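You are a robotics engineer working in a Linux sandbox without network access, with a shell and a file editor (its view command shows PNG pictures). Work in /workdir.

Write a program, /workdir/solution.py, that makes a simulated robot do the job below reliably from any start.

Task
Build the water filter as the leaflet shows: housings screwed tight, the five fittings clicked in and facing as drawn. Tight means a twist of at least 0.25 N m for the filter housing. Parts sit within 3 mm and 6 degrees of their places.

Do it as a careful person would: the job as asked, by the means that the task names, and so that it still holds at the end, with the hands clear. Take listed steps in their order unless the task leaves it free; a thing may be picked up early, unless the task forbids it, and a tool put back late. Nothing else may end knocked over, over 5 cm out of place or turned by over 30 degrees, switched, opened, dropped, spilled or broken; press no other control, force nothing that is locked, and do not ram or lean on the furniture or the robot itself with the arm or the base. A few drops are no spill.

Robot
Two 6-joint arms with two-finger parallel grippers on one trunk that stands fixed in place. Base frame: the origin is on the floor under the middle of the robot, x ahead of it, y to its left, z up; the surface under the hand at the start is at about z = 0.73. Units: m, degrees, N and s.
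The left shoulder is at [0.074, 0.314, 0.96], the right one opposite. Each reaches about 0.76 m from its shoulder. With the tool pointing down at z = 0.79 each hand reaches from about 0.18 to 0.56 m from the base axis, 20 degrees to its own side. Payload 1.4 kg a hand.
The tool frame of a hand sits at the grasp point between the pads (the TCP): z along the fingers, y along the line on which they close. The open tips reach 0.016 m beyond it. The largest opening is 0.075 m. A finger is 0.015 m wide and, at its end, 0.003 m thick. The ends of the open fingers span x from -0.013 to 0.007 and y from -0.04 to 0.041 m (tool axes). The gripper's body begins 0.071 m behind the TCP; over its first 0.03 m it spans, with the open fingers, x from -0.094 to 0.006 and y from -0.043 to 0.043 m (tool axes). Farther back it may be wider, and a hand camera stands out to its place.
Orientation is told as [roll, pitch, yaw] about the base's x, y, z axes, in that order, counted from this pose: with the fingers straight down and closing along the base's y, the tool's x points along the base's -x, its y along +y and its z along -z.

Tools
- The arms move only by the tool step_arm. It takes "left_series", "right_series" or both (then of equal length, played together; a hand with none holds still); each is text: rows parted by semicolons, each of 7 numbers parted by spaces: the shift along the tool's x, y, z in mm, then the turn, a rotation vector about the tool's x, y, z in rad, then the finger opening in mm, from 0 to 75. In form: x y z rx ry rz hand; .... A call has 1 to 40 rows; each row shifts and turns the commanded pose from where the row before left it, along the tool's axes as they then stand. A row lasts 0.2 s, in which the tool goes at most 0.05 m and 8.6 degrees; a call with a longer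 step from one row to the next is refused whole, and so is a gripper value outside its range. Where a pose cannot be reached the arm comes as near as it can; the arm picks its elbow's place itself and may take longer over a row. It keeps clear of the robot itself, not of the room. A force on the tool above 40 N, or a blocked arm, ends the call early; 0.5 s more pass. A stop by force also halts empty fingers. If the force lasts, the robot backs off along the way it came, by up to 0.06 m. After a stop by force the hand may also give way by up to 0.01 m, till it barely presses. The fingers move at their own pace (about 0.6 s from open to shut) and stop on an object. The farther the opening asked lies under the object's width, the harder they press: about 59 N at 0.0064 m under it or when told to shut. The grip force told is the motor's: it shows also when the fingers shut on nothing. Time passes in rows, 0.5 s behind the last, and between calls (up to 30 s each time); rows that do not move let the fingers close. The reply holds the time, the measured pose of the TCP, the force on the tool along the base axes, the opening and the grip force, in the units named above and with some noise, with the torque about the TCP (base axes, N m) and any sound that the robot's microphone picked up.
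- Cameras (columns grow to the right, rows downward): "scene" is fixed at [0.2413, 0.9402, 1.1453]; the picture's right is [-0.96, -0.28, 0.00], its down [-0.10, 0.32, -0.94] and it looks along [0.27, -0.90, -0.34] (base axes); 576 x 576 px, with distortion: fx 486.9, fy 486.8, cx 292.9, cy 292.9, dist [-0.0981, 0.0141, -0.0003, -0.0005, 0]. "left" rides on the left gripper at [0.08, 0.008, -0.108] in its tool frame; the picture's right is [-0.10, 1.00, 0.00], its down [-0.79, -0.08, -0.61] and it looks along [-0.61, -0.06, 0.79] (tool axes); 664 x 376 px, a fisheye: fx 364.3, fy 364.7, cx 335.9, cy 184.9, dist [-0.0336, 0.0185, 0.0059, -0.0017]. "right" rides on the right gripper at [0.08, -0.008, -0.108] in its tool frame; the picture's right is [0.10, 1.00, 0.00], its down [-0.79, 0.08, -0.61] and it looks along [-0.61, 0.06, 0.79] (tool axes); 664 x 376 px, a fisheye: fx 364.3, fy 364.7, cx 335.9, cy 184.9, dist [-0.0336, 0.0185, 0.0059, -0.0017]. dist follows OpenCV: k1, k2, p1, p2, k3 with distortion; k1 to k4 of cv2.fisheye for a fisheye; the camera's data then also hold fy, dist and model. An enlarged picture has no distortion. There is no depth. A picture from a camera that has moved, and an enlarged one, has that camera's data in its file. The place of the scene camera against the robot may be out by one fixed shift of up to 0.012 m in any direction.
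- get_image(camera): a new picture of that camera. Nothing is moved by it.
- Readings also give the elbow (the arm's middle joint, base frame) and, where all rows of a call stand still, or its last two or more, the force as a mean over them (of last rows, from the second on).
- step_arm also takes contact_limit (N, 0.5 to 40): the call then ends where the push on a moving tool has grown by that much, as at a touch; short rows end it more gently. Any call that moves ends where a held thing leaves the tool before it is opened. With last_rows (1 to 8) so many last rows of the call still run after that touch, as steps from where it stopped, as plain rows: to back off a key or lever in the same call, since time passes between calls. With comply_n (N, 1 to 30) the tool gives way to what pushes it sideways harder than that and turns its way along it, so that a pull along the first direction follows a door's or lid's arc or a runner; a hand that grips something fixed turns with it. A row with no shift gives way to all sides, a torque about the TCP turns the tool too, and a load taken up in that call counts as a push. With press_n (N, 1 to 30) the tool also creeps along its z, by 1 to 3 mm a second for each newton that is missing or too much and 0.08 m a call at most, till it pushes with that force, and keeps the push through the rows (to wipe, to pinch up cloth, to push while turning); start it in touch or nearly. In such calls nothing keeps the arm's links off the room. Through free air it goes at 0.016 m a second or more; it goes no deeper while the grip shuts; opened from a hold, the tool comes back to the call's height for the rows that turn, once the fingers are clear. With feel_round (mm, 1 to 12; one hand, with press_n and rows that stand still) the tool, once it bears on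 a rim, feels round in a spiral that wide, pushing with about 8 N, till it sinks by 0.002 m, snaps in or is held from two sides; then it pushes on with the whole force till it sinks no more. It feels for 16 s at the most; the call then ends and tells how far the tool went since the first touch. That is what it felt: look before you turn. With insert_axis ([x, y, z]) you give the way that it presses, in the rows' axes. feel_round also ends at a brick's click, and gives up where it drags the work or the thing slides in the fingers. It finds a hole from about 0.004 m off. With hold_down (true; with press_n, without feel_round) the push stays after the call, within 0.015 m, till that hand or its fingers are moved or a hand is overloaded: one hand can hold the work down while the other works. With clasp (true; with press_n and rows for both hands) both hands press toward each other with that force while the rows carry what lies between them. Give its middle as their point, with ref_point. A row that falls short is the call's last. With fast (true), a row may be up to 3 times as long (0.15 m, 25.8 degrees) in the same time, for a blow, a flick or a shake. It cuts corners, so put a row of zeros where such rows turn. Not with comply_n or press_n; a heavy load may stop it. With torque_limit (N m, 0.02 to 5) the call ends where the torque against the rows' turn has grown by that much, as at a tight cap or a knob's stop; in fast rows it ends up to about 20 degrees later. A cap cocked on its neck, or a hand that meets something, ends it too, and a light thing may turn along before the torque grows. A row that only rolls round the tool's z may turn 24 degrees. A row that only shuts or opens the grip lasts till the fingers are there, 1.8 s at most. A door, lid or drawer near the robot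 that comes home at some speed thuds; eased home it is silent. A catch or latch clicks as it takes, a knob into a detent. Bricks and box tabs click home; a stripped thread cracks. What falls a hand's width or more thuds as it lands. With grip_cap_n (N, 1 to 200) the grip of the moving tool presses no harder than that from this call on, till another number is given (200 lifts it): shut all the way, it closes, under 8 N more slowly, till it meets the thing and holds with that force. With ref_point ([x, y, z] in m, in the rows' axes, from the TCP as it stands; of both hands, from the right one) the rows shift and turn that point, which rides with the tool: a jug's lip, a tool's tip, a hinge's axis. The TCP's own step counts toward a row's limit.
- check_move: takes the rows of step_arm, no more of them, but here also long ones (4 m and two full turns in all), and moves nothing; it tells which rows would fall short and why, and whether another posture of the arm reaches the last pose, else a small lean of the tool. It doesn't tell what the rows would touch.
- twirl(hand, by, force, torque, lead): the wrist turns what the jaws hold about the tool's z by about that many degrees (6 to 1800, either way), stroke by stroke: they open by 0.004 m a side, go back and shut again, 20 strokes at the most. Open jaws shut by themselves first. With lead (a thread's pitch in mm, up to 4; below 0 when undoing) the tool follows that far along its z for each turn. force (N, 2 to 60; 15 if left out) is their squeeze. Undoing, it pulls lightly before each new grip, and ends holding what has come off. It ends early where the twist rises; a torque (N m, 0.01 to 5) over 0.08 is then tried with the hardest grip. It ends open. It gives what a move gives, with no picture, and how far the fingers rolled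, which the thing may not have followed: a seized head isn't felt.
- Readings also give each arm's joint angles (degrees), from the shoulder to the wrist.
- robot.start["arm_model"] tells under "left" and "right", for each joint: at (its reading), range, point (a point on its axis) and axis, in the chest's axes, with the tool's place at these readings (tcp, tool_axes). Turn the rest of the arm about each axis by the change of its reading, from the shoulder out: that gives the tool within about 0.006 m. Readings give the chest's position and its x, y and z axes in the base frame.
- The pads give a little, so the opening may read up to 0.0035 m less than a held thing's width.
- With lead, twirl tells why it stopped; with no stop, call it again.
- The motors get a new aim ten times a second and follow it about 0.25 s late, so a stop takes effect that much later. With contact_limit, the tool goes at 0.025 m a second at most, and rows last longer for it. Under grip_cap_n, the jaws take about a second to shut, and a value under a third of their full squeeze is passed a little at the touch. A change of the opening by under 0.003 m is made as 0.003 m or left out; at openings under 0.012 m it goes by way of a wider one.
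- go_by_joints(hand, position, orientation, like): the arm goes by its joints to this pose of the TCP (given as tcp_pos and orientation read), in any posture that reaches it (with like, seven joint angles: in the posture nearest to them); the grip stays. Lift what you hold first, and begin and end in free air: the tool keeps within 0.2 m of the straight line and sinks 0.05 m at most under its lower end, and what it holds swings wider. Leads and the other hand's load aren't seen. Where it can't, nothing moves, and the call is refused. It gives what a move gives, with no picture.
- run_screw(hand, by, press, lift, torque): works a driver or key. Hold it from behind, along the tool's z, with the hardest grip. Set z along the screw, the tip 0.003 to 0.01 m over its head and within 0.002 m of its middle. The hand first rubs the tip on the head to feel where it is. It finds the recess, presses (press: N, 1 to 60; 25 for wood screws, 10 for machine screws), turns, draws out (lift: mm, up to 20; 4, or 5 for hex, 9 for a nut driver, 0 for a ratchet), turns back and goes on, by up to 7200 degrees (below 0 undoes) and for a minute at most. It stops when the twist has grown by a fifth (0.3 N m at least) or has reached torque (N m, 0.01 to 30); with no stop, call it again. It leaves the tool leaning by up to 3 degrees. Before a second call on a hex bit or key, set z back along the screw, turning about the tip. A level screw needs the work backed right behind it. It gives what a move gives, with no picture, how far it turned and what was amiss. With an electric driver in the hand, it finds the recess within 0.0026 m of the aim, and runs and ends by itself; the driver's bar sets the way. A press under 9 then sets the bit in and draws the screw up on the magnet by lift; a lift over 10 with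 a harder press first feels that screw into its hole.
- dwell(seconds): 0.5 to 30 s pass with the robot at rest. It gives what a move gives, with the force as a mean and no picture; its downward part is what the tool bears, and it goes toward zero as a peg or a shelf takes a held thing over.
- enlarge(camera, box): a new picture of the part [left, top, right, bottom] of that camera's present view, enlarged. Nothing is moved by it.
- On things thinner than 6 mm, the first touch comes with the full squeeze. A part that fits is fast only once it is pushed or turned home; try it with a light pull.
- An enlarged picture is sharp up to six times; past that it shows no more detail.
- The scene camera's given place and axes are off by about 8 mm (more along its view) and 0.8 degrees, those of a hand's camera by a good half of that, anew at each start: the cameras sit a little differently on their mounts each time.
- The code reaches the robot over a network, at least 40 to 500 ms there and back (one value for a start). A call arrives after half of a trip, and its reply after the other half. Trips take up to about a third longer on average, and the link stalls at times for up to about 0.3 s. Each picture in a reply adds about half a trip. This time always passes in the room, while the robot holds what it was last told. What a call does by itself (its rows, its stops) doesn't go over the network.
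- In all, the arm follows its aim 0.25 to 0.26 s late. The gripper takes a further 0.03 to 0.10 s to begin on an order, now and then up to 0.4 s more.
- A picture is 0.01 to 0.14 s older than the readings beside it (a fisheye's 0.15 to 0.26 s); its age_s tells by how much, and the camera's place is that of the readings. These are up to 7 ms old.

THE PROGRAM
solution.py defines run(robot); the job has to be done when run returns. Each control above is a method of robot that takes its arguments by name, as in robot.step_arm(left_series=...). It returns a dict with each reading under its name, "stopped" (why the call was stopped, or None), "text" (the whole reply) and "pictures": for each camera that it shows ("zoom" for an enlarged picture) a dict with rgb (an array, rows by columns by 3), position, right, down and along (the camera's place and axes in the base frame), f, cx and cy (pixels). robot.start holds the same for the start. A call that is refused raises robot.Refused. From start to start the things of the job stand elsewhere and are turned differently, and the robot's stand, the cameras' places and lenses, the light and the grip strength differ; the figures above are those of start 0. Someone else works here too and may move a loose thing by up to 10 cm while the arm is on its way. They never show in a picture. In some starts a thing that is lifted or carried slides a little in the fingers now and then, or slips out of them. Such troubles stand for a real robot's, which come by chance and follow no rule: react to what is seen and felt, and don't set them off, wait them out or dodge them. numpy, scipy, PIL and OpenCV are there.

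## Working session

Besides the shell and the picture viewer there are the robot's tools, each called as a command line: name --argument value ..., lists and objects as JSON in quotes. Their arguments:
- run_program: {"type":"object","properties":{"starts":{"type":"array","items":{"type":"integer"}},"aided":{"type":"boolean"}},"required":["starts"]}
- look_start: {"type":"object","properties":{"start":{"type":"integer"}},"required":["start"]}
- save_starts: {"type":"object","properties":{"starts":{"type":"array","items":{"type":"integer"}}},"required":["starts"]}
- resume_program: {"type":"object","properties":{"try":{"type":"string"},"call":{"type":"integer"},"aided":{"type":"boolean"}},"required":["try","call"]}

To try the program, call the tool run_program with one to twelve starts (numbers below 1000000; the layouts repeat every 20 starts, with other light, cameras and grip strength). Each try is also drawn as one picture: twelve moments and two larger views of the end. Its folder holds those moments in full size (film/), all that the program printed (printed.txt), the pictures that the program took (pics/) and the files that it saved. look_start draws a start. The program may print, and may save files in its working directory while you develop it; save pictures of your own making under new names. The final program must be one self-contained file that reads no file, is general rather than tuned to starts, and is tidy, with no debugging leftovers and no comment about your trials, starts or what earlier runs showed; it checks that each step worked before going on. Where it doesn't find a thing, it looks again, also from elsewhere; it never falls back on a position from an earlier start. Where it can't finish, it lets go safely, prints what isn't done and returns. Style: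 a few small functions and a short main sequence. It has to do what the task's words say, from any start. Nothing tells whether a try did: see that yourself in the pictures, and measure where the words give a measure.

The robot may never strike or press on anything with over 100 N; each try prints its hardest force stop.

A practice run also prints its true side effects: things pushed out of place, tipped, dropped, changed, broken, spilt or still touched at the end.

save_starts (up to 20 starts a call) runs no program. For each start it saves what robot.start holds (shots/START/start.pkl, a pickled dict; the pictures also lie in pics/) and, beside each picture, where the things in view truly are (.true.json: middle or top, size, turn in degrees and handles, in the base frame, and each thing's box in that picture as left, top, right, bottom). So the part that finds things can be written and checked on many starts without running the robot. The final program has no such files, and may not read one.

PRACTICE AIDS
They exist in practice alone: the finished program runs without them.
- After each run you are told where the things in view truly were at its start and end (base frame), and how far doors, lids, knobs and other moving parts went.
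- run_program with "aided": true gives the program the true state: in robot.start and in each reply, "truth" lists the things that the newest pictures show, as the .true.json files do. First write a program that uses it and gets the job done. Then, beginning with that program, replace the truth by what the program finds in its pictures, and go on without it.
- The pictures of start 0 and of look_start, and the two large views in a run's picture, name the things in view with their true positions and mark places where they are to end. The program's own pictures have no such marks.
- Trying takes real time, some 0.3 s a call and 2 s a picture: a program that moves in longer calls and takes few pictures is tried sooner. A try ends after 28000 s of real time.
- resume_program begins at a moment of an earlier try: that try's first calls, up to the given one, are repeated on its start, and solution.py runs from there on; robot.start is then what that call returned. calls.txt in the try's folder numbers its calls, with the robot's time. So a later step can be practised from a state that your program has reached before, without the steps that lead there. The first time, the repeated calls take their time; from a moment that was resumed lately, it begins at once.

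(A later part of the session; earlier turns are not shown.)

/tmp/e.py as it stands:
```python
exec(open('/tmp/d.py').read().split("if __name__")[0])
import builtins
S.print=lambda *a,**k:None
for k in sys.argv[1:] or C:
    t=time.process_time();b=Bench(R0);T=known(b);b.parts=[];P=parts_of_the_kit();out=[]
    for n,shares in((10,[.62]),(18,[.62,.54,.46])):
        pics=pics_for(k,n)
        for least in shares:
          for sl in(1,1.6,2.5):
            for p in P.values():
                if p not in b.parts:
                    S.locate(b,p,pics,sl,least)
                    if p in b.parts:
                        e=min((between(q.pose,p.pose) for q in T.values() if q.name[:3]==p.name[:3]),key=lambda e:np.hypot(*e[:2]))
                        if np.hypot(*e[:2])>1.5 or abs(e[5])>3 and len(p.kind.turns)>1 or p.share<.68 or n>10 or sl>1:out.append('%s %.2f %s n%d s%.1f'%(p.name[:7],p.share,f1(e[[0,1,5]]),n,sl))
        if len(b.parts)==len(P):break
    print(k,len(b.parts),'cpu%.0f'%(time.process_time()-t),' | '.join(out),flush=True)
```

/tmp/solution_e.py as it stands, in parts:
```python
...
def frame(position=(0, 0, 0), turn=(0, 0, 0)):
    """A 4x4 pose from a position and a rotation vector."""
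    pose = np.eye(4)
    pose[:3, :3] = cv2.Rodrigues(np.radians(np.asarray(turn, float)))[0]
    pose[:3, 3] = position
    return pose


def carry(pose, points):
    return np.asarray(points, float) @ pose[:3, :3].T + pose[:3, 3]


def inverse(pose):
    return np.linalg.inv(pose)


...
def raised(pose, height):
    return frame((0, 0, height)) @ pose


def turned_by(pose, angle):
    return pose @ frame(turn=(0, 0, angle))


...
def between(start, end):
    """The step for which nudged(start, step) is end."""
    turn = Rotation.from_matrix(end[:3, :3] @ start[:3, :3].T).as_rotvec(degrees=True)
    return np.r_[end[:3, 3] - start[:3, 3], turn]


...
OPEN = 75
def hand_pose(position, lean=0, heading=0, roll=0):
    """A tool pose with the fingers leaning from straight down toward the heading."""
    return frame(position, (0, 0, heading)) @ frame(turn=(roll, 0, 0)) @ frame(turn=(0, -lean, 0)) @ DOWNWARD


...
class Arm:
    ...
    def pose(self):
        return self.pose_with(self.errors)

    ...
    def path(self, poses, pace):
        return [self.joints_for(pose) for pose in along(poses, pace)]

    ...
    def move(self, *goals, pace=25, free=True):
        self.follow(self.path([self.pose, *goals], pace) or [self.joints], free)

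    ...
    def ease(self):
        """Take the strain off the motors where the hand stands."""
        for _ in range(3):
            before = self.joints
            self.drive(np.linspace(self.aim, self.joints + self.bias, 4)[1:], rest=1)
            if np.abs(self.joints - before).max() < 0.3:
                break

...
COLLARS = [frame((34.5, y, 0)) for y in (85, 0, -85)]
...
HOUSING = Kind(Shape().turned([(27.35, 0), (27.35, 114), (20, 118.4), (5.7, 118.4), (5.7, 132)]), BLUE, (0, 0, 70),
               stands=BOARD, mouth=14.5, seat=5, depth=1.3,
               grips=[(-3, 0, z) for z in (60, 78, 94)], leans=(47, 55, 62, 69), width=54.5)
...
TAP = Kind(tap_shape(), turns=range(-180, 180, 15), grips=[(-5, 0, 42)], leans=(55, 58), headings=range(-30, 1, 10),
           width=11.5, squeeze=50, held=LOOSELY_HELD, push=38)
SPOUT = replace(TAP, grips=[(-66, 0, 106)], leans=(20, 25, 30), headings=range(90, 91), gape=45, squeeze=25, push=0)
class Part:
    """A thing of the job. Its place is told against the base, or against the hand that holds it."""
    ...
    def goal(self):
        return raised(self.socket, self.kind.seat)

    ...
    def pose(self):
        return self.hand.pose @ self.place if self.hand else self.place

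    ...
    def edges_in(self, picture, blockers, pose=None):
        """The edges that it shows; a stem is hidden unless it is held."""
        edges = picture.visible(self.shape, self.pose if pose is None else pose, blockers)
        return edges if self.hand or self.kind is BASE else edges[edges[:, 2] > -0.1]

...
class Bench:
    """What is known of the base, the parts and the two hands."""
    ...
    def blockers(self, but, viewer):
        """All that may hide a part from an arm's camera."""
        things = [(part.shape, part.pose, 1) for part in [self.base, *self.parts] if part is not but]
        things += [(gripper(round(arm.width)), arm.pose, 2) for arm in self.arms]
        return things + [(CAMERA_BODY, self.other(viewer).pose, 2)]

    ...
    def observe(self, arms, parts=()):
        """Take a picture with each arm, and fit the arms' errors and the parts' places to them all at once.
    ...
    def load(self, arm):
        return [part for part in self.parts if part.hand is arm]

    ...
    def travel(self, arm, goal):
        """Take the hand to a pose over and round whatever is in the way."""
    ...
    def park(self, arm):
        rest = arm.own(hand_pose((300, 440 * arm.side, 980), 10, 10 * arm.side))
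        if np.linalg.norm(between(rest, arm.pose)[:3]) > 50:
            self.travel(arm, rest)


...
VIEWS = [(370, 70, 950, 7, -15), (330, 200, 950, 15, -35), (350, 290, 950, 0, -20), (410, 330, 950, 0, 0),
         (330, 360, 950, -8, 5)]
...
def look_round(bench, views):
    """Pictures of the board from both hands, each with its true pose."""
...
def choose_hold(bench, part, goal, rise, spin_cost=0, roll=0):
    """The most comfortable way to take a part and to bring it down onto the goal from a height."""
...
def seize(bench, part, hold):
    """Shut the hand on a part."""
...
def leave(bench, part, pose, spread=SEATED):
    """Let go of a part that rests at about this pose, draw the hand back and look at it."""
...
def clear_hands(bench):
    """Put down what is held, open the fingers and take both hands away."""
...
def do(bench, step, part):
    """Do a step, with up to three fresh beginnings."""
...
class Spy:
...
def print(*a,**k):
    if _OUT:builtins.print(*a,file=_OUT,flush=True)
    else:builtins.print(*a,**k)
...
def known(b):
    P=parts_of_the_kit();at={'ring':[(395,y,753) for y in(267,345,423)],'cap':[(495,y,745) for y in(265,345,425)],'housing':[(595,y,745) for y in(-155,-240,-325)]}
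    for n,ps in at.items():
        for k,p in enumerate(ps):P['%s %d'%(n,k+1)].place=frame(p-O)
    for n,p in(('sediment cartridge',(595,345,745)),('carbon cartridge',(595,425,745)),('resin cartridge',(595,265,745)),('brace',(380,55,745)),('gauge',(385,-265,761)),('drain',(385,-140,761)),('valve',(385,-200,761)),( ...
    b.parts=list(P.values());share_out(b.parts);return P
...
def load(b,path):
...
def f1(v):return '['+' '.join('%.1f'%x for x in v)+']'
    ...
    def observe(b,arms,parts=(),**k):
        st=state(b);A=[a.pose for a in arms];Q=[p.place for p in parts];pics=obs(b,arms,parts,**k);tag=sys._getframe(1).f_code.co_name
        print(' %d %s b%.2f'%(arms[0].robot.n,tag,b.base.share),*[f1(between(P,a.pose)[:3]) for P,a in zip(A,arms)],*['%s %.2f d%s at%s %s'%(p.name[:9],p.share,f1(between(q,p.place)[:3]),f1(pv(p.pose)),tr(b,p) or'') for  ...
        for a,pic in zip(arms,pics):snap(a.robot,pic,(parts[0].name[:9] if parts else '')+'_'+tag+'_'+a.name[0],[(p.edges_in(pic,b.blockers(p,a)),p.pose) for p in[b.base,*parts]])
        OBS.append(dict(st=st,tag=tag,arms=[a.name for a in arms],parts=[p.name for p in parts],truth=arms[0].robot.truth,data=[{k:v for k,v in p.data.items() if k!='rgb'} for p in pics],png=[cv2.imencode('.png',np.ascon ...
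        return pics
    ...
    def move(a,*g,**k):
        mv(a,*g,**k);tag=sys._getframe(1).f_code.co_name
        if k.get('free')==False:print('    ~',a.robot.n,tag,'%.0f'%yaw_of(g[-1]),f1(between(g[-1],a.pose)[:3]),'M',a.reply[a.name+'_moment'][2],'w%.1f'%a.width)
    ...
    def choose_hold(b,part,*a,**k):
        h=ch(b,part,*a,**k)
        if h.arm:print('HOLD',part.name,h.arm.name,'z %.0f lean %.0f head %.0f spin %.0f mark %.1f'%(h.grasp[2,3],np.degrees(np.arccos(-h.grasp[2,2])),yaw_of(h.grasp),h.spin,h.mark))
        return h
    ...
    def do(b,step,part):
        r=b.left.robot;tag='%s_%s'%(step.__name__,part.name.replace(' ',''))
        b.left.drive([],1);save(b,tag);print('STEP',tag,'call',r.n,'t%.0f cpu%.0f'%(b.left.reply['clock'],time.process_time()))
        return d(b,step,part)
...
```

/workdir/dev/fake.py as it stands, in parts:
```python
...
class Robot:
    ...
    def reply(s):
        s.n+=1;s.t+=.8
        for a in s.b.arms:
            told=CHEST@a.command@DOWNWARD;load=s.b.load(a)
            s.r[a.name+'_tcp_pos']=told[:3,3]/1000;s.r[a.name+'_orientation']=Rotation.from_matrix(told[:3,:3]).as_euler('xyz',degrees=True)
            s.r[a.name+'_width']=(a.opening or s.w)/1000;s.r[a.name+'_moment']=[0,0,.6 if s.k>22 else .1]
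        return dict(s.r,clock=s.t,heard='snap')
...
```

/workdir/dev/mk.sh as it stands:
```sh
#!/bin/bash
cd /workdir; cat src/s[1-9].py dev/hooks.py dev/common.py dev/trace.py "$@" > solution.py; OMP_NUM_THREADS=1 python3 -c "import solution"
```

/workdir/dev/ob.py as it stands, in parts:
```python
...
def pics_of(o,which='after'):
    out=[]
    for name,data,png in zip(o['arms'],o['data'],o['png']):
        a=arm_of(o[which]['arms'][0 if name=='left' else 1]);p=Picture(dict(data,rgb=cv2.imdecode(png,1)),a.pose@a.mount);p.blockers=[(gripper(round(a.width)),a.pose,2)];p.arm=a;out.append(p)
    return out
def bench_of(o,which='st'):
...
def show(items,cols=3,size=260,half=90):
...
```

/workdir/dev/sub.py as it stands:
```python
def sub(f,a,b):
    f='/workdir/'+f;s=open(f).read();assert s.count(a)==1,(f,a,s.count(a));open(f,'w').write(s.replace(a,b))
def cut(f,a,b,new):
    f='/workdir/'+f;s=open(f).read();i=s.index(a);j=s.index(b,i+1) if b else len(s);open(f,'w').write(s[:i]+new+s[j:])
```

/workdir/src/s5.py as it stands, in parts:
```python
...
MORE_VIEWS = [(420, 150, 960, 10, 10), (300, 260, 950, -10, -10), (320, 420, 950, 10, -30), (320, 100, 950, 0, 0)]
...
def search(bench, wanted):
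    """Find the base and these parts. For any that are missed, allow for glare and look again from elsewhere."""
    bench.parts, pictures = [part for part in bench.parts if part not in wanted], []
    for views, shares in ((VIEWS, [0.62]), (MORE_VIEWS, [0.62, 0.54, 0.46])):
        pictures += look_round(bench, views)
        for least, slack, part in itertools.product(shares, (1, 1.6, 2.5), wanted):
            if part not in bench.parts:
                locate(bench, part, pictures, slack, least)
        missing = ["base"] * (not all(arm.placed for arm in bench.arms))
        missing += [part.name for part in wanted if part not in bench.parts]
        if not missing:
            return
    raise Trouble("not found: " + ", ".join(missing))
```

```bash
cd /workdir; for s in 24 31 20; do echo == $s;  sed -n '/STEP start_fitting_tap/,/STEP face_by/p' runs/045_start$s/out.txt | grep -v -E 'rub|push' | cut -c1-170; done; cat dev/e22.py dev/e24.py; cat /tmp/e.out
```

```text
== 24
STEP start_fitting_tap call 941 t2182 cpu209
HOLD tap right z 42 lean 55 head -10 spin 0 mark -8.3
 944 seize b1.00 [0.0 0.4 0.2] tap 0.63 d[2.3 1.3 0.4] at[-50.5 -229.0 -12.9 1.7 -0.6 -1.3]  w30.6
 950 take b1.00 [0.4 -0.6 0.1] tap 0.84 d[-1.7 -0.6 2.3] at[-47.1 -227.1 26.9 0.1 -1.2 0.2]  w10.8
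  eye [-122.9 138.9 85.2]
 954 bring b0.97 [-0.3 -0.0 0.4] [0.8 0.8 -0.0] tap 0.79 d[-0.5 -0.1 1.1] at[-48.3 -123.4 31.8 -0.6 0.2 0.4]  w10.8
 957 enter b0.96 [-0.8 0.9 -0.7] [0.1 0.0 0.1] tap 0.76 d[0.4 0.1 -0.6] at[-49.2 -124.0 19.4 -0.3 0.8 0.5]  w10.8
 966 enter b0.96 [0.2 -0.2 -0.2] [0.1 -0.0 0.1] tap 0.81 d[-0.1 0.1 0.0] at[-47.2 -123.7 20.0 -0.3 0.2 0.1]  w10.8
STEP click_in_tap call 979 t2262 cpu213
  # 982  {'heard': 'snap'}
 987 leave b0.97 [-0.3 -0.3 -0.2] tap 0.62 d[0.1 -0.4 -0.3] at[-45.4 -122.4 -0.3 -0.9 0.8 -8.2]  w25.9
STEP face_by_touch_tap call 988 t2279 cpu214
== 31
STEP start_fitting_tap call 945 t2486 cpu222
HOLD tap right z 42 lean 55 head -20 spin 0 mark -10.7
 948 seize b1.00 [-0.5 0.9 -1.2] tap 0.58 d[1.9 0.8 0.1] at[-51.4 -229.5 -12.8 1.5 0.1 1.4]  w30.8
 955 take b1.00 [-0.0 0.1 -0.9] tap 0.73 d[-2.3 -0.9 0.7] at[-51.7 -230.8 27.9 -0.5 -2.2 -1.3]  w10.8
  eye [-79.1 152.5 87.4]
 959 bring b0.80 [0.4 1.1 -0.9] [0.5 0.4 -0.6] tap 0.74 d[-0.6 1.2 1.7] at[-46.4 -119.6 31.3 -0.4 0.5 -2.9]  w10.8
 962 enter b0.80 [-0.5 0.8 -0.9] [-0.1 -0.1 -0.0] tap 0.72 d[0.5 -0.7 0.2] at[-46.9 -121.5 20.5 -0.3 3.9 -4.5]  w10.8
 972 enter b0.75 [0.0 -1.4 -1.2] [-0.1 -0.1 0.0] tap 0.80 d[-0.2 0.2 0.3] at[-46.1 -123.2 18.5 -0.1 0.6 -1.1]  w10.8
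STEP click_in_tap call 985 t2583 cpu228
  # 992  {'heard': 'snap'}
 997 leave b0.96 [-0.4 -0.4 -0.8] tap 0.72 d[0.1 -0.2 -0.1] at[-45.4 -122.2 -0.1 -0.6 1.1 -7.3]  w25.9
STEP face_by_touch_tap call 998 t2614 cpu228
== 20
STEP start_fitting_tap call 1002 t2281 cpu218
HOLD tap right z 42 lean 55 head -20 spin 0 mark -10.4
 1005 seize b1.00 [0.4 3.4 -1.3] tap 0.62 d[1.9 -0.9 0.4] at[-51.3 -230.9 -12.9 1.7 0.0 0.4]  w30.8
 1012 take b1.00 [-0.3 -0.7 -0.7] tap 0.82 d[-2.1 -0.3 -0.2] at[-52.9 -232.0 26.4 0.3 -1.4 -2.5]  w11.0
  eye [-76.1 151.5 89.0]
 1016 bring b0.93 [1.8 0.7 0.2] [-0.0 0.4 -0.5] tap 0.72 d[0.4 0.6 -0.8] at[-46.9 -123.0 33.4 -0.1 2.9 -3.4]  w11.0
 1019 enter b0.94 [-0.7 -0.4 -1.6] [0.0 -0.0 0.1] tap 0.81 d[0.2 -0.6 0.1] at[-46.0 -122.3 19.6 -0.3 1.4 -1.3]  w11.0
 1028 enter b0.76 [0.1 -1.1 -0.8] [0.1 -0.1 0.1] tap 0.74 d[-0.1 0.0 0.4] at[-45.7 -124.0 20.5 -0.2 0.5 -1.1]  w11.0
STEP click_in_tap call 1038 t2355 cpu224
  # 1043  {'heard': 'snap'}
 1048 leave b1.00 [-0.5 -0.1 -0.7] tap 0.71 d[-0.0 -0.1 -0.0] at[-45.5 -122.1 -0.0 -0.3 0.3 -2.3]  w26.0
STEP face_by_touch_tap call 1049 t2376 cpu224
def trial(robot):
    b=Bench(robot);P=parts_of_the_kit();search(b,list(P.values()));share_out(P.values())
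    for k in range(3):b.parts.append(Part('phantom%d'%k,HOUSING,COLLARS[k],raised(COLLARS[k],5)))
    b.parts.append(Part('phantomb',BRACE,COLLARS[1],raised(COLLARS[1],123.4)))
    for s,p in steps_of_the_leaflet(P)[-15:]:
        if p.name in('drain','gauge'):continue
        try:do(b,s,p)
        except Trouble as t:print('GAVE UP',t);clear_hands(b)
    a=b.right;b.park(b.left);a.opening=OPEN
    for x,y,z,l,h in[(-70,-30,170,5,0),(-50,-130,150,15,60),(-110,-60,100,35,20)]:
        try:b.travel(a,P['tap'].goal@hand_pose((x,y,z),l,h));b.observe([a])
        except Trouble as t:print('VIEW',x,t)
def trial(robot):
    global DRAG
    b=Bench(robot);P=known(b);parts=b.parts;b.parts=[];look_round(b,VIEWS[:3]);b.parts=parts;rng=np.random.default_rng(int(robot.start['left_tcp_pos'][0]*1e4))
    for n in('valve','gauge','elbow','tap'):
      try:
        p=P[n];hold=choose_hold(b,p,p.goal,35,spin_cost=15);take(b,p,hold);a=hold.arm;goal=turned_by(p.goal,hold.spin);mouth=raised(goal,14)
        arms=bring(b,p,goal);a.move(raised(a.pose,18),pace=4)
        for k in range(12):
            depth,N,DRAG=((1.5,2.5,.5),(.7,2.5,.5),(1.5,1.6,.7))[k%3]
            a.lower(carried_to(p,raised(mouth,8)),10)
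            if k%3==0:b.observe(arms,[p])
            m=frame((*rng.uniform(-1.5,1.5,2),0))@mouth;off=zigzag(a,2.5);H=frame(turn=(0,0,-a.side*a.joints[0]));out=[]
            a.settle(frame(off[0])@carried_to(p,raised(m,2.5)),(1.3,1.3,2),8);ok=0
            for f in range(0,len(off)-1,12):
                a.rub(carried_to(p,raised(m,-depth)),m[:3,3],off[f:f+13],N);out.append(f1(carry(inverse(H),carry(p.pose,(0,0,-14))-carry(m,(0,0,-14)))))
                if height_over(p,m)<-3:ok=1;break
            print('ZZ',n,k%3,ok,'off',f1(carry(inverse(H),mouth[:3,3]-m[:3,3])[:2]),*out);a.ease();a.move(raised(a.pose,18 if ok else 10),pace=4)
        DRAG=.5;enter(b,p,mouth,arms);p.home=raised(goal,2.5);a.push(carried_to(p,p.home),goal[:3,3],4)
        if hold.spin:leave(b,p,p.home)
        if n=='tap':do(b,click_in,p);do(b,face_by_touch,p)
        elif p.hand:leave(b,p,p.home)
      except Trouble as t:print('GAVE UP',t);clear_hands(b)
    a=b.right;b.park(b.left);a.opening=OPEN
    for x,y,z,l,h in[(-70,-30,170,5,0),(-50,-130,150,15,60),(-110,-60,100,35,20)]:
        try:b.travel(a,P['tap'].goal@hand_pose((x,y,z),l,h));b.observe([a])
        except Trouble as t:print('VIEW',x,t)
```

```bash
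cd /workdir; export OMP_NUM_THREADS=1; python3 - <<'E'
import sys;sys.path.insert(0,'/workdir/dev')
from ob import *
for d in ['runs/045_start24']+sorted(glob.glob('runs/044*'))[:1]:
    for o in pickle.load(open(d+'/obs.pkl','rb'))[-7:]:
        print(d,o['after']['n'],o['tag'],len(o['truth']),[t['name'][:9] for t in o['truth']],[t for t in o['truth'] if 'spout' in t['name'] or 'tap' in t['name']])
E
cat /tmp/e.out
```

```text
runs/045_start24 950 take 16 ['sealing r', 'sediment ', 'centring ', 'sealing r', 'carbon ca', 'centring ', 'sealing r', 'resin car', 'centring ', 'top brace', 'filter ho', 'filter ho', 'filter ho', 'inlet elb', 'pressure ', 'drain sto'] []
runs/045_start24 954 bring 16 ['sealing r', 'sediment ', 'centring ', 'sealing r', 'carbon ca', 'centring ', 'sealing r', 'resin car', 'centring ', 'top brace', 'filter ho', 'filter ho', 'filter ho', 'inlet elb', 'pressure ', 'drain sto'] []
runs/045_start24 957 enter 16 ['sealing r', 'sediment ', 'centring ', 'sealing r', 'carbon ca', 'centring ', 'sealing r', 'resin car', 'centring ', 'top brace', 'filter ho', 'filter ho', 'filter ho', 'inlet elb', 'pressure ', 'drain sto'] []
runs/045_start24 966 enter 16 ['sealing r', 'sediment ', 'centring ', 'sealing r', 'carbon ca', 'centring ', 'sealing r', 'resin car', 'centring ', 'top brace', 'filter ho', 'filter ho', 'filter ho', 'inlet elb', 'pressure ', 'drain sto'] []
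runs/045_start24 987 leave 16 ['sealing r', 'sediment ', 'centring ', 'sealing r', 'carbon ca', 'centring ', 'sealing r', 'resin car', 'centring ', 'top brace', 'filter ho', 'filter ho', 'filter ho', 'inlet elb', 'pressure ', 'drain sto'] []
runs/045_start24 991 seize 16 ['sealing r', 'sediment ', 'centring ', 'sealing r', 'carbon ca', 'centring ', 'sealing r', 'resin car', 'centring ', 'top brace', 'filter ho', 'filter ho', 'filter ho', 'inlet elb', 'pressure ', 'drain sto'] []
runs/045_start24 1009 leave 16 ['sealing r', 'sediment ', 'centring ', 'sealing r', 'carbon ca', 'centring ', 'sealing r', 'resin car', 'centring ', 'top brace', 'filter ho', 'filter ho', 'filter ho', 'inlet elb', 'pressure ', 'drain sto'] []
runs/044_start15 878 enter 16 ['sealing r', 'sediment ', 'centring ', 'sealing r', 'carbon ca', 'centring ', 'sealing r', 'resin car', 'centring ', 'top brace', 'filter ho', 'filter ho', 'filter ho', 'inlet elb', 'pressure ', 'drain sto'] []
runs/044_start15 888 enter 16 ['sealing r', 'sediment ', 'centring ', 'sealing r', 'carbon ca', 'centring ', 'sealing r', 'resin car', 'centring ', 'top brace', 'filter ho', 'filter ho', 'filter ho', 'inlet elb', 'pressure ', 'drain sto'] []
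runs/044_start15 897 enter 16 ['sealing r', 'sediment ', 'centring ', 'sealing r', 'carbon ca', 'centring ', 'sealing r', 'resin car', 'centring ', 'top brace', 'filter ho', 'filter ho', 'filter ho', 'inlet elb', 'pressure ', 'drain sto'] []
runs/044_start15 910 enter 16 ['sealing r', 'sediment ', 'centring ', 'sealing r', 'carbon ca', 'centring ', 'sealing r', 'resin car', 'centring ', 'top brace', 'filter ho', 'filter ho', 'filter ho', 'inlet elb', 'pressure ', 'drain sto'] []
runs/044_start15 930 trial 16 ['sealing r', 'sediment ', 'centring ', 'sealing r', 'carbon ca', 'centring ', 'sealing r', 'resin car', 'centring ', 'top brace', 'filter ho', 'filter ho', 'filter ho', 'inlet elb', 'pressure ', 'drain sto'] []
runs/044_start15 932 trial 16 ['sealing r', 'sediment ', 'centring ', 'sealing r', 'carbon ca', 'centring ', 'sealing r', 'resin car', 'centring ', 'top brace', 'filter ho', 'filter ho', 'filter ho', 'inlet elb', 'pressure ', 'drain sto'] []
runs/044_start15 934 trial 16 ['sealing r', 'sediment ', 'centring ', 'sealing r', 'carbon ca', 'centring ', 'sealing r', 'resin car', 'centring ', 'top brace', 'filter ho', 'filter ho', 'filter ho', 'inlet elb', 'pressure ', 'drain sto'] []
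```

```bash
cd /workdir; export OMP_NUM_THREADS=1; cat /tmp/e.out; cat > dev/e25.py <<'E'
def trial(robot):
    b=Bench(robot);P=known(b);parts=b.parts;b.parts=[];look_round(b,VIEWS[:2]);b.parts=parts
    for k in range(3):b.parts.append(Part('phantom%d'%k,HOUSING,COLLARS[k],raised(COLLARS[k],5)))
    p=P['tap'];do(b,start_fitting,p);do(b,click_in,p);G=p.goal
    def ang(a):
        x,y=(a.pose[:3,3]-G[:3,3])[:2];return np.degrees(np.arctan2(x,-y))
    K={'A':replace(TAP,squeeze=200),'B':replace(SPOUT,squeeze=55),'C':replace(SPOUT,squeeze=55,grips=[(-54,0,124)])}
    def touch():
        p.kind=SPOUT;h=choose_hold(b,p,G,0,spin_cost=np.inf);seize(b,p,h);a=h.arm;u=ang(a);a.ease();v=ang(a);leave(b,p,turned_by(G,v));print('TOUCH %.1f %.1f'%(u,v));return v
    now=touch();k0=int(robot.start['left_tcp_pos'][0]*1e4)%3
    for m in('ABCABC'[k0:k0+4]):
      try:
        p.kind=K[m];p.place=turned_by(G,now);h=choose_hold(b,p,p.place,0,spin_cost=np.inf);seize(b,p,h);a=h.arm;a.ease();S0=a.pose;sg=-np.sign(now);out=[]
        for lead in(0,4,8,12,16):
            if lead:a.move(G@frame(turn=(0,0,sg*lead))@inverse(G)@S0,pace=12,free=False)
            out.append('%d: y%.1f a%.1f M%.2f'%(lead,between(S0,a.pose)[5],ang(a),a.reply[a.name+'_moment'][2]))
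        a.ease();y=between(S0,a.pose)[5];print('METHOD',m,'from %.1f'%now,*out,'eased y%.1f a%.1f'%(y,ang(a)),f1(between(S0,a.pose)),'w%.1f'%a.width,sep=' | ')
        leave(b,p,turned_by(G,now+y));now=touch()
      except Trouble as t:print('GAVE UP',t);p.home=G;clear_hands(b)
    a=b.right;b.park(b.left);a.opening=OPEN
    for x,y,z,l,h in[(-70,-30,170,5,0),(-50,-130,150,15,60)]:
        try:b.travel(a,P['tap'].goal@hand_pose((x,y,z),l,h));b.observe([a])
        except Trouble as t:print('VIEW',x,t)
E
dev/mk.sh dev/e25.py; pgrep -f /tmp/e.py
```

```text
10105
```

```bash
cd /workdir; export OMP_NUM_THREADS=1; pkill -f /tmp/e.py; python3 - <<'E'
import sys;sys.path.insert(0,'dev')
from sub import sub,cut
sub('src/s5.py','''    for views, shares in ((VIEWS, [0.62]), (MORE_VIEWS, [0.62, 0.54, 0.46])):
        pictures += look_round(bench, views)
        for least, slack, part in itertools.product(shares, (1, 1.6, 2.5), wanted):
''','''    for views, least in ((VIEWS, 0.62), (MORE_VIEWS, 0.48)):
        pictures += look_round(bench, views)
        for slack, part in itertools.product((1, 1.6, 2.5), wanted):
''')
E
sed -i 's/(18,\[.62,.54,.46\])/(18,[.48])/' /tmp/e.py; dev/mk.sh dev/e25.py
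```

```text
(no output)
```

run_program --starts '[24,22,3,9]' --aided true

```text
start 24: the program ran to its end; ended at 270 s after 134 calls; force stops 0; side effects: none; picture: runs/046_start24/film.png
truly, at the start (base frame, m): sealing ring middle [0.395, 0.267, 0.755], turned -90.0 degrees; sediment cartridge middle [0.595, 0.345, 0.796], turned -90.0 degrees; centring cap middle [0.495, 0.265, 0.752], turned -90.0 degrees; sealing ring middle [0.395, 0.345, 0.755], turned -90.0 degrees; carbon cartridge middle [0.595, 0.425, 0.796], turned -90.0 degrees; centring cap middle [0.495, 0.345, 0.752], turned -90.0 degrees; sealing ring middle [0.395, 0.423, 0.755], turned -90.0 degrees; resin cartridge middle [0.595, 0.265, 0.796], turned -90.0 degrees; centring cap middle [0.495, 0.425, 0.752], turned -90.0 degrees; top brace middle [0.38, 0.055, 0.751], turned -90.0 degrees; filter housing middle [0.595, -0.155, 0.811], turned -90.0 degrees; filter housing middle [0.595, -0.24, 0.811], turned -90.0 degrees; filter housing middle [0.595, -0.325, 0.811], turned -90.0 degrees; inlet elbow middle [0.385, -0.32, 0.77], turned -90.0 degrees; pressure gauge middle [0.385, -0.265, 0.766], turned -90.0 degrees; drain stopper middle [0.385, -0.14, 0.763], turned -90.0 degrees
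truly, at the end (base frame, m): sealing ring middle [0.395, 0.267, 0.755], turned -90.0 degrees; sediment cartridge middle [0.595, 0.345, 0.796], turned -90.0 degrees; centring cap middle [0.495, 0.265, 0.752], turned -90.0 degrees; sealing ring middle [0.395, 0.345, 0.755], turned -90.0 degrees; carbon cartridge middle [0.595, 0.425, 0.796], turned -90.0 degrees; centring cap middle [0.495, 0.345, 0.752], turned -90.0 degrees; sealing ring middle [0.395, 0.423, 0.755], turned -90.0 degrees; resin cartridge middle [0.595, 0.265, 0.796], turned -90.0 degrees; centring cap middle [0.495, 0.425, 0.752], turned -90.0 degrees; top brace middle [0.38, 0.055, 0.751], turned -90.0 degrees; filter housing middle [0.595, -0.155, 0.811], turned -90.0 degrees; filter housing middle [0.595, -0.24, 0.811], turned -90.0 degrees; filter housing middle [0.595, -0.325, 0.811], turned -90.0 degrees; inlet elbow middle [0.385, -0.321, 0.77], turned -90.0 degrees; pressure gauge middle [0.385, -0.265, 0.766], turned -90.0 degrees; drain stopper middle [0.385, -0.14, 0.763], turned -90.0 degrees

start 22: the program ran to its end; ended at 422 s after 194 calls; force stops 0; side effects: none; picture: runs/046_start22/film.png
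truly, at the start (base frame, m): sealing ring middle [0.395, 0.267, 0.755], turned -90.0 degrees; sediment cartridge middle [0.595, 0.345, 0.796], turned -90.0 degrees; centring cap middle [0.495, 0.265, 0.752], turned -90.0 degrees; sealing ring middle [0.395, 0.345, 0.755], turned -90.0 degrees; carbon cartridge middle [0.595, 0.425, 0.796], turned -90.0 degrees; centring cap middle [0.495, 0.345, 0.752], turned -90.0 degrees; sealing ring middle [0.395, 0.423, 0.755], turned -90.0 degrees; resin cartridge middle [0.595, 0.265, 0.796], turned -90.0 degrees; centring cap middle [0.495, 0.425, 0.752], turned -90.0 degrees; top brace middle [0.38, 0.055, 0.751], turned -90.0 degrees; filter housing middle [0.595, -0.155, 0.811], turned -90.0 degrees; filter housing middle [0.595, -0.24, 0.811], turned -90.0 degrees; filter housing middle [0.595, -0.325, 0.811], turned -90.0 degrees; inlet elbow middle [0.385, -0.32, 0.77], turned -90.0 degrees; pressure gauge middle [0.385, -0.265, 0.766], turned -90.0 degrees; drain stopper middle [0.385, -0.14, 0.763], turned -90.0 degrees
truly, at the end (base frame, m): sealing ring middle [0.395, 0.267, 0.755], turned -90.0 degrees; sediment cartridge middle [0.595, 0.345, 0.796], turned -90.0 degrees; centring cap middle [0.495, 0.265, 0.752], turned -90.0 degrees; sealing ring middle [0.395, 0.345, 0.755], turned -90.0 degrees; carbon cartridge middle [0.595, 0.425, 0.796], turned -90.0 degrees; centring cap middle [0.495, 0.345, 0.752], turned -90.0 degrees; sealing ring middle [0.395, 0.423, 0.755], turned -90.0 degrees; resin cartridge middle [0.595, 0.265, 0.796], turned -90.0 degrees; centring cap middle [0.495, 0.425, 0.752], turned -90.0 degrees; top brace middle [0.38, 0.055, 0.751], turned -90.0 degrees; filter housing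 middle [0.595, -0.155, 0.811], turned -90.0 degrees; filter housing middle [0.595, -0.24, 0.811], turned -90.0 degrees; filter housing middle [0.595, -0.325, 0.811], turned -90.0 degrees; inlet elbow middle [0.385, -0.32, 0.77], turned -90.0 degrees; pressure gauge middle [0.385, -0.265, 0.766], turned -90.0 degrees; drain stopper middle [0.385, -0.14, 0.763], turned -90.0 degrees

start 3: the program ran to its end; ended at 377 s after 188 calls; force stops 0; side effects: none; picture: runs/046_start3/film.png
truly, at the start (base frame, m): sealing ring middle [0.395, 0.267, 0.755], turned -90.0 degrees; sediment cartridge middle [0.595, 0.345, 0.796], turned -90.0 degrees; centring cap middle [0.495, 0.265, 0.752], turned -90.0 degrees; sealing ring middle [0.395, 0.345, 0.755], turned -90.0 degrees; carbon cartridge middle [0.595, 0.425, 0.796], turned -90.0 degrees; centring cap middle [0.495, 0.345, 0.752], turned -90.0 degrees; sealing ring middle [0.395, 0.423, 0.755], turned -90.0 degrees; resin cartridge middle [0.595, 0.265, 0.796], turned -90.0 degrees; centring cap middle [0.495, 0.425, 0.752], turned -90.0 degrees; top brace middle [0.38, 0.055, 0.751], turned -90.0 degrees; filter housing middle [0.595, -0.155, 0.811], turned -90.0 degrees; filter housing middle [0.595, -0.24, 0.811], turned -90.0 degrees; filter housing middle [0.595, -0.325, 0.811], turned -90.0 degrees; inlet elbow middle [0.385, -0.32, 0.77], turned -90.0 degrees; pressure gauge middle [0.385, -0.265, 0.766], turned -90.0 degrees; drain stopper middle [0.385, -0.14, 0.763], turned -90.0 degrees
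truly, at the end (base frame, m): sealing ring middle [0.395, 0.267, 0.755], turned -90.0 degrees; sediment cartridge middle [0.595, 0.345, 0.796], turned -90.0 degrees; centring cap middle [0.495, 0.265, 0.752], turned -90.0 degrees; sealing ring middle [0.395, 0.345, 0.755], turned -90.0 degrees; carbon cartridge middle [0.595, 0.425, 0.796], turned -90.0 degrees; centring cap middle [0.495, 0.345, 0.752], turned -90.0 degrees; sealing ring middle [0.395, 0.423, 0.755], turned -90.0 degrees; resin cartridge middle [0.595, 0.265, 0.796], turned -90.0 degrees; centring cap middle [0.495, 0.425, 0.752], turned -90.0 degrees; top brace middle [0.38, 0.055, 0.751], turned -90.0 degrees; filter housing middle [0.595, -0.155, 0.811], turned -90.0 degrees; filter housing middle [0.595, -0.24, 0.811], turned -90.0 degrees; filter housing middle [0.595, -0.325, 0.811], turned -90.0 degrees; inlet elbow middle [0.385, -0.32, 0.77], turned -90.0 degrees; pressure gauge middle [0.385, -0.265, 0.766], turned -90.0 degrees; drain stopper middle [0.385, -0.14, 0.763], turned -90.0 degrees

start 9: the program ran to its end; ended at 370 s after 162 calls; force stops 0; side effects: none; picture: runs/046_start9/film.png
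truly, at the start (base frame, m): sealing ring middle [0.395, 0.267, 0.755], turned -90.0 degrees; sediment cartridge middle [0.595, 0.345, 0.796], turned -90.0 degrees; centring cap middle [0.495, 0.265, 0.752], turned -90.0 degrees; sealing ring middle [0.395, 0.345, 0.755], turned -90.0 degrees; carbon cartridge middle [0.595, 0.425, 0.796], turned -90.0 degrees; centring cap middle [0.495, 0.345, 0.752], turned -90.0 degrees; sealing ring middle [0.395, 0.423, 0.755], turned -90.0 degrees; resin cartridge middle [0.595, 0.265, 0.796], turned -90.0 degrees; centring cap middle [0.495, 0.425, 0.752], turned -90.0 degrees; top brace middle [0.38, 0.055, 0.751], turned -90.0 degrees; filter housing middle [0.595, -0.155, 0.811], turned -90.0 degrees; filter housing middle [0.595, -0.24, 0.811], turned -90.0 degrees; filter housing middle [0.595, -0.325, 0.811], turned -90.0 degrees; inlet elbow middle [0.385, -0.32, 0.77], turned -90.0 degrees; pressure gauge middle [0.385, -0.265, 0.766], turned -90.0 degrees; drain stopper middle [0.385, -0.14, 0.763], turned -90.0 degrees
truly, at the end (base frame, m): sealing ring middle [0.395, 0.267, 0.755], turned -90.0 degrees; sediment cartridge middle [0.595, 0.345, 0.796], turned -90.0 degrees; centring cap middle [0.495, 0.265, 0.752], turned -90.0 degrees; sealing ring middle [0.395, 0.345, 0.755], turned -90.0 degrees; carbon cartridge middle [0.595, 0.425, 0.796], turned -90.0 degrees; centring cap middle [0.495, 0.345, 0.752], turned -90.0 degrees; sealing ring middle [0.395, 0.423, 0.755], turned -90.0 degrees; resin cartridge middle [0.595, 0.265, 0.796], turned -90.0 degrees; centring cap middle [0.495, 0.425, 0.752], turned -90.0 degrees; top brace middle [0.38, 0.055, 0.751], turned -90.0 degrees; filter housing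 middle [0.595, -0.155, 0.811], turned -90.0 degrees; filter housing middle [0.595, -0.24, 0.811], turned -90.0 degrees; filter housing middle [0.595, -0.325, 0.811], turned -90.0 degrees; inlet elbow middle [0.385, -0.321, 0.77], turned -90.0 degrees; pressure gauge middle [0.385, -0.265, 0.766], turned -90.0 degrees; drain stopper middle [0.385, -0.14, 0.763], turned -90.0 degrees
```

```bash
cd /workdir; export OMP_NUM_THREADS=1; grep -E 'TOUCH|METHOD|GAVE|Trying|Error|#' runs/046*/out.txt | cut -c10-260; grep -rl "spout" runs/045_start24/printed.txt runs/045_start24/*.txt runs/045_start24/pics/*.json 2>/dev/null | head -3; (python3 /tmp/e.py 29 26 31 > /tmp/e.out 2>&1 &)
```

```text
start22/out.txt:  # 63  {'heard': 'snap'}
start22/out.txt:TOUCH -0.9 -0.2
start22/out.txt:METHOD B from -0.2 0: y0.0 a-1.0 M0.02 4: y3.4 a-0.6 M-0.23 8: y6.6 a-0.6 M-0.31 12: y10.2 a-0.4 M-0.45 16: y13.2 a0.9 M-0.58 eased y12.4 a0.9 [2.1 -2.1 0.0 -0.3 4.6 12.4] w11.8
start22/out.txt:TOUCH 2.1 1.2
start22/out.txt:  # 118  {'heard': 'pop'}
start22/out.txt:METHOD C from 1.2 0: y0.0 a0.3 M0.06 4: y-1.3 a0.1 M0.56 8: y-3.1 a0.0 M1.00 12: y-11.8 a-8.8 M0.07 16: y-15.8 a-13.2 M0.02 eased y-15.8 a-13.2 [-12.4 2.3 1.0 0.0 -0.7 -15.8] w10.4
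start22/out.txt:TOUCH -15.1 -15.5
start22/out.txt:METHOD A from -15.5 0: y0.0 a-117.5 M0.00 4: y3.6 a-112.2 M-0.09 8: y7.8 a-89.7 M-0.02 12: y11.7 a-105.3 M-0.06 16: y15.8 a-106.4 M-0.08 eased y15.9 a-112.4 [0.0 -0.4 0.0 -0.0 0.0 15.9] w10.9
start22/out.txt:TOUCH 1.2 1.1
start22/out.txt:METHOD B from 1.1 0: y0.0 a2.2 M0.05 4: y-4.2 a-1.4 M0.04 8: y-8.1 a-5.0 M0.04 12: y-12.2 a-9.3 M0.04 16: y-16.4 a-12.7 M0.05 eased y-16.2 a-13.0 [-16.9 2.1 0.3 -0.3 0.1 -16.2] w10.9
start22/out.txt:TOUCH -12.5 -12.2
start24/out.txt:  # 66  {'heard': 'snap'}
start24/out.txt:TOUCH 0.7 0.5
start24/out.txt:METHOD B from 0.5 0: y0.0 a0.7 M-0.03 4: y-3.9 a0.2 M0.12 8: y-7.4 a-0.4 M0.28 12: y-10.5 a-0.9 M0.47 16: y-13.2 a-5.0 M0.63 eased y-12.9 a-4.4 [-5.9 1.6 -0.5 0.2 -3.4 -12.9] w11.5
start24/out.txt:TOUCH -2.5 -2.6
start24/out.txt:METHOD C from -2.6 0: y0.0 a-3.0 M0.05 4: y2.0 a-3.2 M-0.42 8: y3.9 a-3.4 M-0.79 12: y5.9 a-3.5 M-1.19 16: y8.7 a-0.4 M-1.25 eased y6.9 a-2.1 [0.9 0.4 -0.4 0.4 7.2 6.9] w11.2
start24/out.txt:  # 124  {'right hand out of reach, approached as far as the arm can': 'row 4 (row 4: joint 4 at its end (1 is at the shoulder); short by 0.011 m and 0.0 degrees)'}
start24/out.txt:GAVE UP the right arm was held up (row 4 (row 4: joint 4 at its end (1 is at the shoulder); short by 0.011 m and 0.0 degrees))
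start24/out.txt:  # 132  {'right hand out of reach, approached as far as the arm can': 'row 3 (row 3: joint 4 at its end (1 is at the shoulder); short by 0.006 m and 0.0 degrees)'}
start24/out.txt:    except Trouble as t:print('GAVE UP',t);p.home=G;clear_hands(b)
start3/out.txt:  # 60  {'heard': 'snap'}
start3/out.txt:TOUCH -1.5 -1.5
start3/out.txt:METHOD B from -1.5 0: y0.0 a-2.0 M0.01 4: y3.5 a-1.7 M-0.15 8: y7.0 a-1.3 M-0.27 12: y10.7 a-0.2 M-0.37 16: y13.2 a1.4 M-0.57 eased y13.2 a1.2 [3.6 -0.9 0.3 -0.7 4.6 13.2] w11.9
start3/out.txt:TOUCH 2.7 1.7
start3/out.txt:  # 117  {'heard': 'pop'}
start3/out.txt:METHOD C from 1.7 0: y0.0 a0.8 M-0.12 4: y-1.8 a0.4 M0.42 8: y-3.1 a0.0 M0.95 12: y-5.4 a-2.8 M1.27 16: y-15.2 a-12.5 M0.05 eased y-15.0 a-13.6 [-13.2 4.7 1.4 -0.1 -1.0 -15.0] w10.2
start3/out.txt:TOUCH -12.8 -12.8
start3/out.txt:METHOD A from -12.8 0: y0.0 a-88.9 M0.02 4: y4.0 a-90.9 M-0.08 8: y7.7 a-86.3 M-0.10 12: y11.9 a-87.0 M-0.07 16: y16.0 a-71.7 M-0.06 eased y16.0 a-86.1 [-1.1 -0.2 -0.6 0.1 -0.2 16.0] w10.9
start3/out.txt:TOUCH 8.5 8.3
start3/out.txt:METHOD B from 8.3 0: y0.0 a7.6 M-0.01 4: y-3.8 a4.1 M0.08 8: y-7.9 a-0.2 M0.09 12: y-11.6 a-4.7 M0.04 16: y-15.7 a-7.5 M0.06 eased y-15.7 a-7.4 [-17.8 -0.0 -0.3 0.3 0.2 -15.7] w10.9
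start3/out.txt:TOUCH -6.2 -7.1
start9/out.txt:  # 59  {'heard': 'snap'}
start9/out.txt:TOUCH -0.2 -0.3
start9/out.txt:  # 86  {'heard': 'pop'}
start9/out.txt:METHOD C from -0.3 0: y0.0 a-0.2 M-0.02 4: y1.7 a-0.3 M-0.45 8: y3.5 a-0.5 M-0.93 12: y5.6 a-0.2 M-1.25 16: y15.6 a11.0 M0.01 eased y15.6 a10.9 [10.5 1.7 -0.1 -0.2 1.2 15.6] w10.6
start9/out.txt:  # 89  {'heard': 'snap'}
start9/out.txt:GAVE UP the tap is out of reach
start9/out.txt:  # 99  {'right hand out of reach, approached as far as the arm can': 'row 3 (row 3: joint 4 at its end (1 is at the shoulder); short by 0.005 m and 0.0 degrees)'}
start9/out.txt:METHOD A from -0.3 0: y0.0 a-76.7 M-0.04 4: y3.8 a-63.8 M-0.46 8: y8.0 a-44.1 M-0.45 12: y11.8 a-27.1 M-0.50 16: y15.2 a-8.4 M-0.56 eased y15.9 a-1.3 [5.4 -4.8 1.2 0.1 -2.6 15.9] w10.9
start9/out.txt:TOUCH 14.9 14.6
start9/out.txt:GAVE UP the tap is out of reach
start9/out.txt:GAVE UP the tap is out of reach
```

```bash
cd /workdir; grep -h "heard" runs/04[0-5]*/out.txt | sed 's/.*heard/heard/' | sort | uniq -c; grep -B4 -A3 "pop" runs/04[0-5]*/out.txt | cut -c6-200 | head -60; python3 - <<'E'
import pickle,numpy as np
for s,a,b in((9,82,92),):
  for e in pickle.load(open('runs/046_start%d/log.pkl'%s,'rb')):
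    if a<=e['n']<=b and 'right_tcp_pos' in e['r']:
        r=e['r'];print(e['n'],np.array(r['right_tcp_pos'])*1000,r['right_orientation'],r['right_ft_force'],r['right_moment'],r['right_width'],r.get('heard'))
E
```

```text
      1 heard': 'snap', 'stopped in row 12 (left hand)': 'the arm was blocked; the commanded pose is now the measured one'}
      1 heard': 'snap', 'stops so far': 2, 'stopped in row 12 (left hand)': 'the arm was blocked; the commanded pose is now the measured one'}
     74 heard': 'snap'}
040_start15/out.txt- 174 seize b0.98 [-1.3 -1.9 -1.6] elbow 0.79 d[0.1 -0.1 -0.4] at[-45.5 122.0 1.0 1.2 -0.9 56.8] T-54,128,10/-38.0/0 w58.4
040_start15/out.txt-    ~ 179 fit_fitting 0 [0.9 0.8 1.8] M 0.04 w38.2
040_start15/out.txt-    push 181 -10 [0.9 0.8 -0.8 0.1 -0.1 0.2] 
040_start15/out.txt-  # 182  snap []
040_start15/out.txt:  # 183  pop []
040_start15/out.txt-    push 183 -24 [0.1 -0.6 -1.9 0.7 -0.1 -0.0] snap
040_start15/out.txt-  # 185  snap []
040_start15/out.txt- 187 leave b0.96 [-0.4 0.3 -0.7] elbow 0.67 d[0.0 0.0 -0.3] at[-45.5 122.0 -0.3 0.8 -0.6 -1.7] T-44,132,9/-95.0/0 w52.2

040_start17/out.txt-    push 243 -32 [2.6 -1.6 -2.0 0.4 -0.6 -0.7] snap
040_start17/out.txt- 247 leave b0.97 [-0.9 0.4 -0.5] tap 0.71 d[0.2 -0.2 -1.7] at[-45.3 -122.2 -1.7 -0.7 1.4 0.2]  w24.0
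040_start17/out.txt-HOLD elbow left z 24 lean 45 head -0 spin 0 mark -2.1
040_start17/out.txt- 250 seize b0.96 [-1.2 -1.9 -0.3] elbow 0.83 d[-0.1 0.1 0.1] at[-45.7 122.3 0.3 0.8 -1.7 0.4] T-46,131,9/-94.0/0 w59.0
040_start17/out.txt:  # 255  pop []
040_start17/out.txt-    ~ 255 trial 12 [0.1 1.1 1.0] M -0.1 w38.2
040_start17/out.txt-TURN
040_start17/out.txt- 259 leave b0.95 [-1.1 -1.1 -0.1] elbow 0.75 d[1.4 -0.5 -0.0] at[-44.1 121.5 -0.0 0.0 0.0 3.1] T-48,131,10/-82.0/0 w53.2

040_start3/out.txt-    push 184 -32 [1.9 -1.3 -2.3 0.0 -0.2 -0.3] snap
040_start3/out.txt- 188 leave b1.00 [-0.2 -0.3 -0.1] tap 0.78 d[-0.0 -0.7 -0.7] at[-45.5 -122.7 -0.7 0.4 0.0 3.0]  w23.8
040_start3/out.txt-HOLD elbow left z 24 lean 45 head -0 spin 0 mark -1.6
040_start3/out.txt- 191 seize b0.96 [-0.6 -0.5 -0.0] elbow 0.73 d[-0.0 -0.1 -0.0] at[-45.5 122.0 0.0 0.9 -0.9 -1.3] T-46,131,9/-95.0/0 w59.2
040_start3/out.txt:  # 196  pop []
040_start3/out.txt-    ~ 196 trial 11 [-0.1 -0.7 1.0] M -0.05 w38.1
040_start3/out.txt-TURN
040_start3/out.txt- 201 leave b0.94 [-0.2 -0.2 0.2] elbow 0.69 d[1.0 -0.5 0.1] at[-44.5 121.5 0.1 0.1 -0.0 2.5] T-48,130,10/-85.0/0 w53.0

040_start5/out.txt-    push 150 -24 [0.0 -0.4 -2.5 0.3 -0.0 -0.4] snap
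040_start5/out.txt- 154 leave b0.99 [-1.0 0.9 -0.4] tap 0.65 d[0.1 0.4 -1.3] at[-45.4 -121.6 -1.3 0.4 0.3 -2.1]  w23.9
040_start5/out.txt-HOLD elbow left z 24 lean 45 head -0 spin 0 mark -1.6
040_start5/out.txt- 157 seize b0.94 [-0.4 0.8 -0.1] elbow 0.70 d[-0.0 -0.1 0.1] at[-45.4 122.0 -0.1 0.7 -1.1 -0.1] T-46,131,9/-91.0/0 w58.9
040_start5/out.txt:  # 161  pop []
040_start5/out.txt-    ~ 161 trial 12 [0.4 0.8 -0.2] M -0.06 w38.1
040_start5/out.txt-TURN
040_start5/out.txt-  # 163  snap []

040_start9/out.txt-    push 151 -32 [3.6 -1.6 -3.2 0.3 -0.5 -0.3] snap
040_start9/out.txt- 155 leave b0.97 [-0.7 1.1 -0.1] tap 0.69 d[0.2 0.3 -1.7] at[-45.3 -121.7 -1.7 -0.3 1.0 -2.0]  w23.9
040_start9/out.txt-HOLD elbow left z 24 lean 45 head -0 spin 0 mark -1.8
040_start9/out.txt- 158 seize b0.91 [-0.2 0.8 -0.0] elbow 0.77 d[-0.1 -0.0 0.2] at[-45.6 122.1 -0.1 0.6 -1.2 0.6] T-46,131,9/-92.0/0 w59.0
040_start9/out.txt:  # 162  pop []
040_start9/out.txt-    ~ 162 trial 12 [0.6 0.1 1.6] M -0.04 w38.0
040_start9/out.txt-TURN
040_start9/out.txt- 167 leave b0.91 [-0.5 -0.8 -0.2] elbow 0.84 d[1.5 -0.1 -0.0] at[-44.0 121.9 -0.0 0.0 -0.0 7.6] T-48,130,10/-80.0/0 w53.0
82 [ 481.4 -123.6  900.3] [3.2, -31.7, 80.8] [0.3, 0.2, 0.4] [-0.01, 0.11, -0.02] 0.0106 None
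83 [ 481.6 -124.4  899.7] [5.1, -31.5, 81.5] [-7.0, -0.6, -0.4] [0.01, -0.17, -0.45] 0.0106 None
84 [ 481.3 -124.   899.6] [7.3, -31.7, 82.2] [-6.2, 1.3, 0.0] [0.06, 0.04, -0.93] 0.0107 None
85 [ 480.9 -122.4  899.6] [8.9, -31.2, 83.8] [-7.0, 0.1, -0.4] [0.05, 0.31, -1.25] 0.0112 None
86 [ 491.7 -122.4  899.3] [4.2, -31.1, 96.0] [0.9, -0.5, -0.3] [0.01, 0.1, 0.01] 0.0106 pop
87 [ 491.7 -123.2  899.7] [4.2, -31.1, 95.9] [3.5, 0.8, 1.0] [0.01, 0.02, -0.02] 0.0106 None
88 [ 491.7 -123.2  899.7] [4.2, -31.1, 95.9] [3.2, -0.1, 0.7] [-0.02, 0.06, -0.02] 0.0106 None
89 [ 492.  -123.3  899.6] [4.1, -31.1, 95.9] [3.0, 1.3, 0.8] [-0.01, 0.0, 0.0] 0.0254 snap
90 [ 501.  -144.4  946. ] [2.9, -31.1, 96.4] [-7.5, -0.6, -3.9] [0.02, -0.16, 0.01] 0.0254 None
92 [ 501.3 -144.3  946.2] [2.8, -31.1, 96.5] [-5.2, -0.2, -3.6] [0.06, -0.1, -0.02] 0.0254 None
```

```bash
cd /workdir; export OMP_NUM_THREADS=1; cat /tmp/e.out; cat > /tmp/f.py <<'E'
import sys;sys.path.insert(0,'/workdir/dev')
from ob import *
items=[]
for o in pickle.load(open('runs/045_start24/obs.pkl','rb')):
    if o['after']['n'] in(944,950,966,987,991):
        b,P,arms=bench_of(o,'after');t=P['tap']
        for p in pics_of(o):
            items.append((p,[(t.edges_in(p,b.blockers(t,getattr(b,p.arm.name))),t.pose)],carry(t.pose,(0,-25,80)),'%d %s %s'%(o['after']['n'],o['tag'],p.arm.name)))
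show(items,3,430,190)
E
python3 /tmp/f.py
```

```text
(no output)
```

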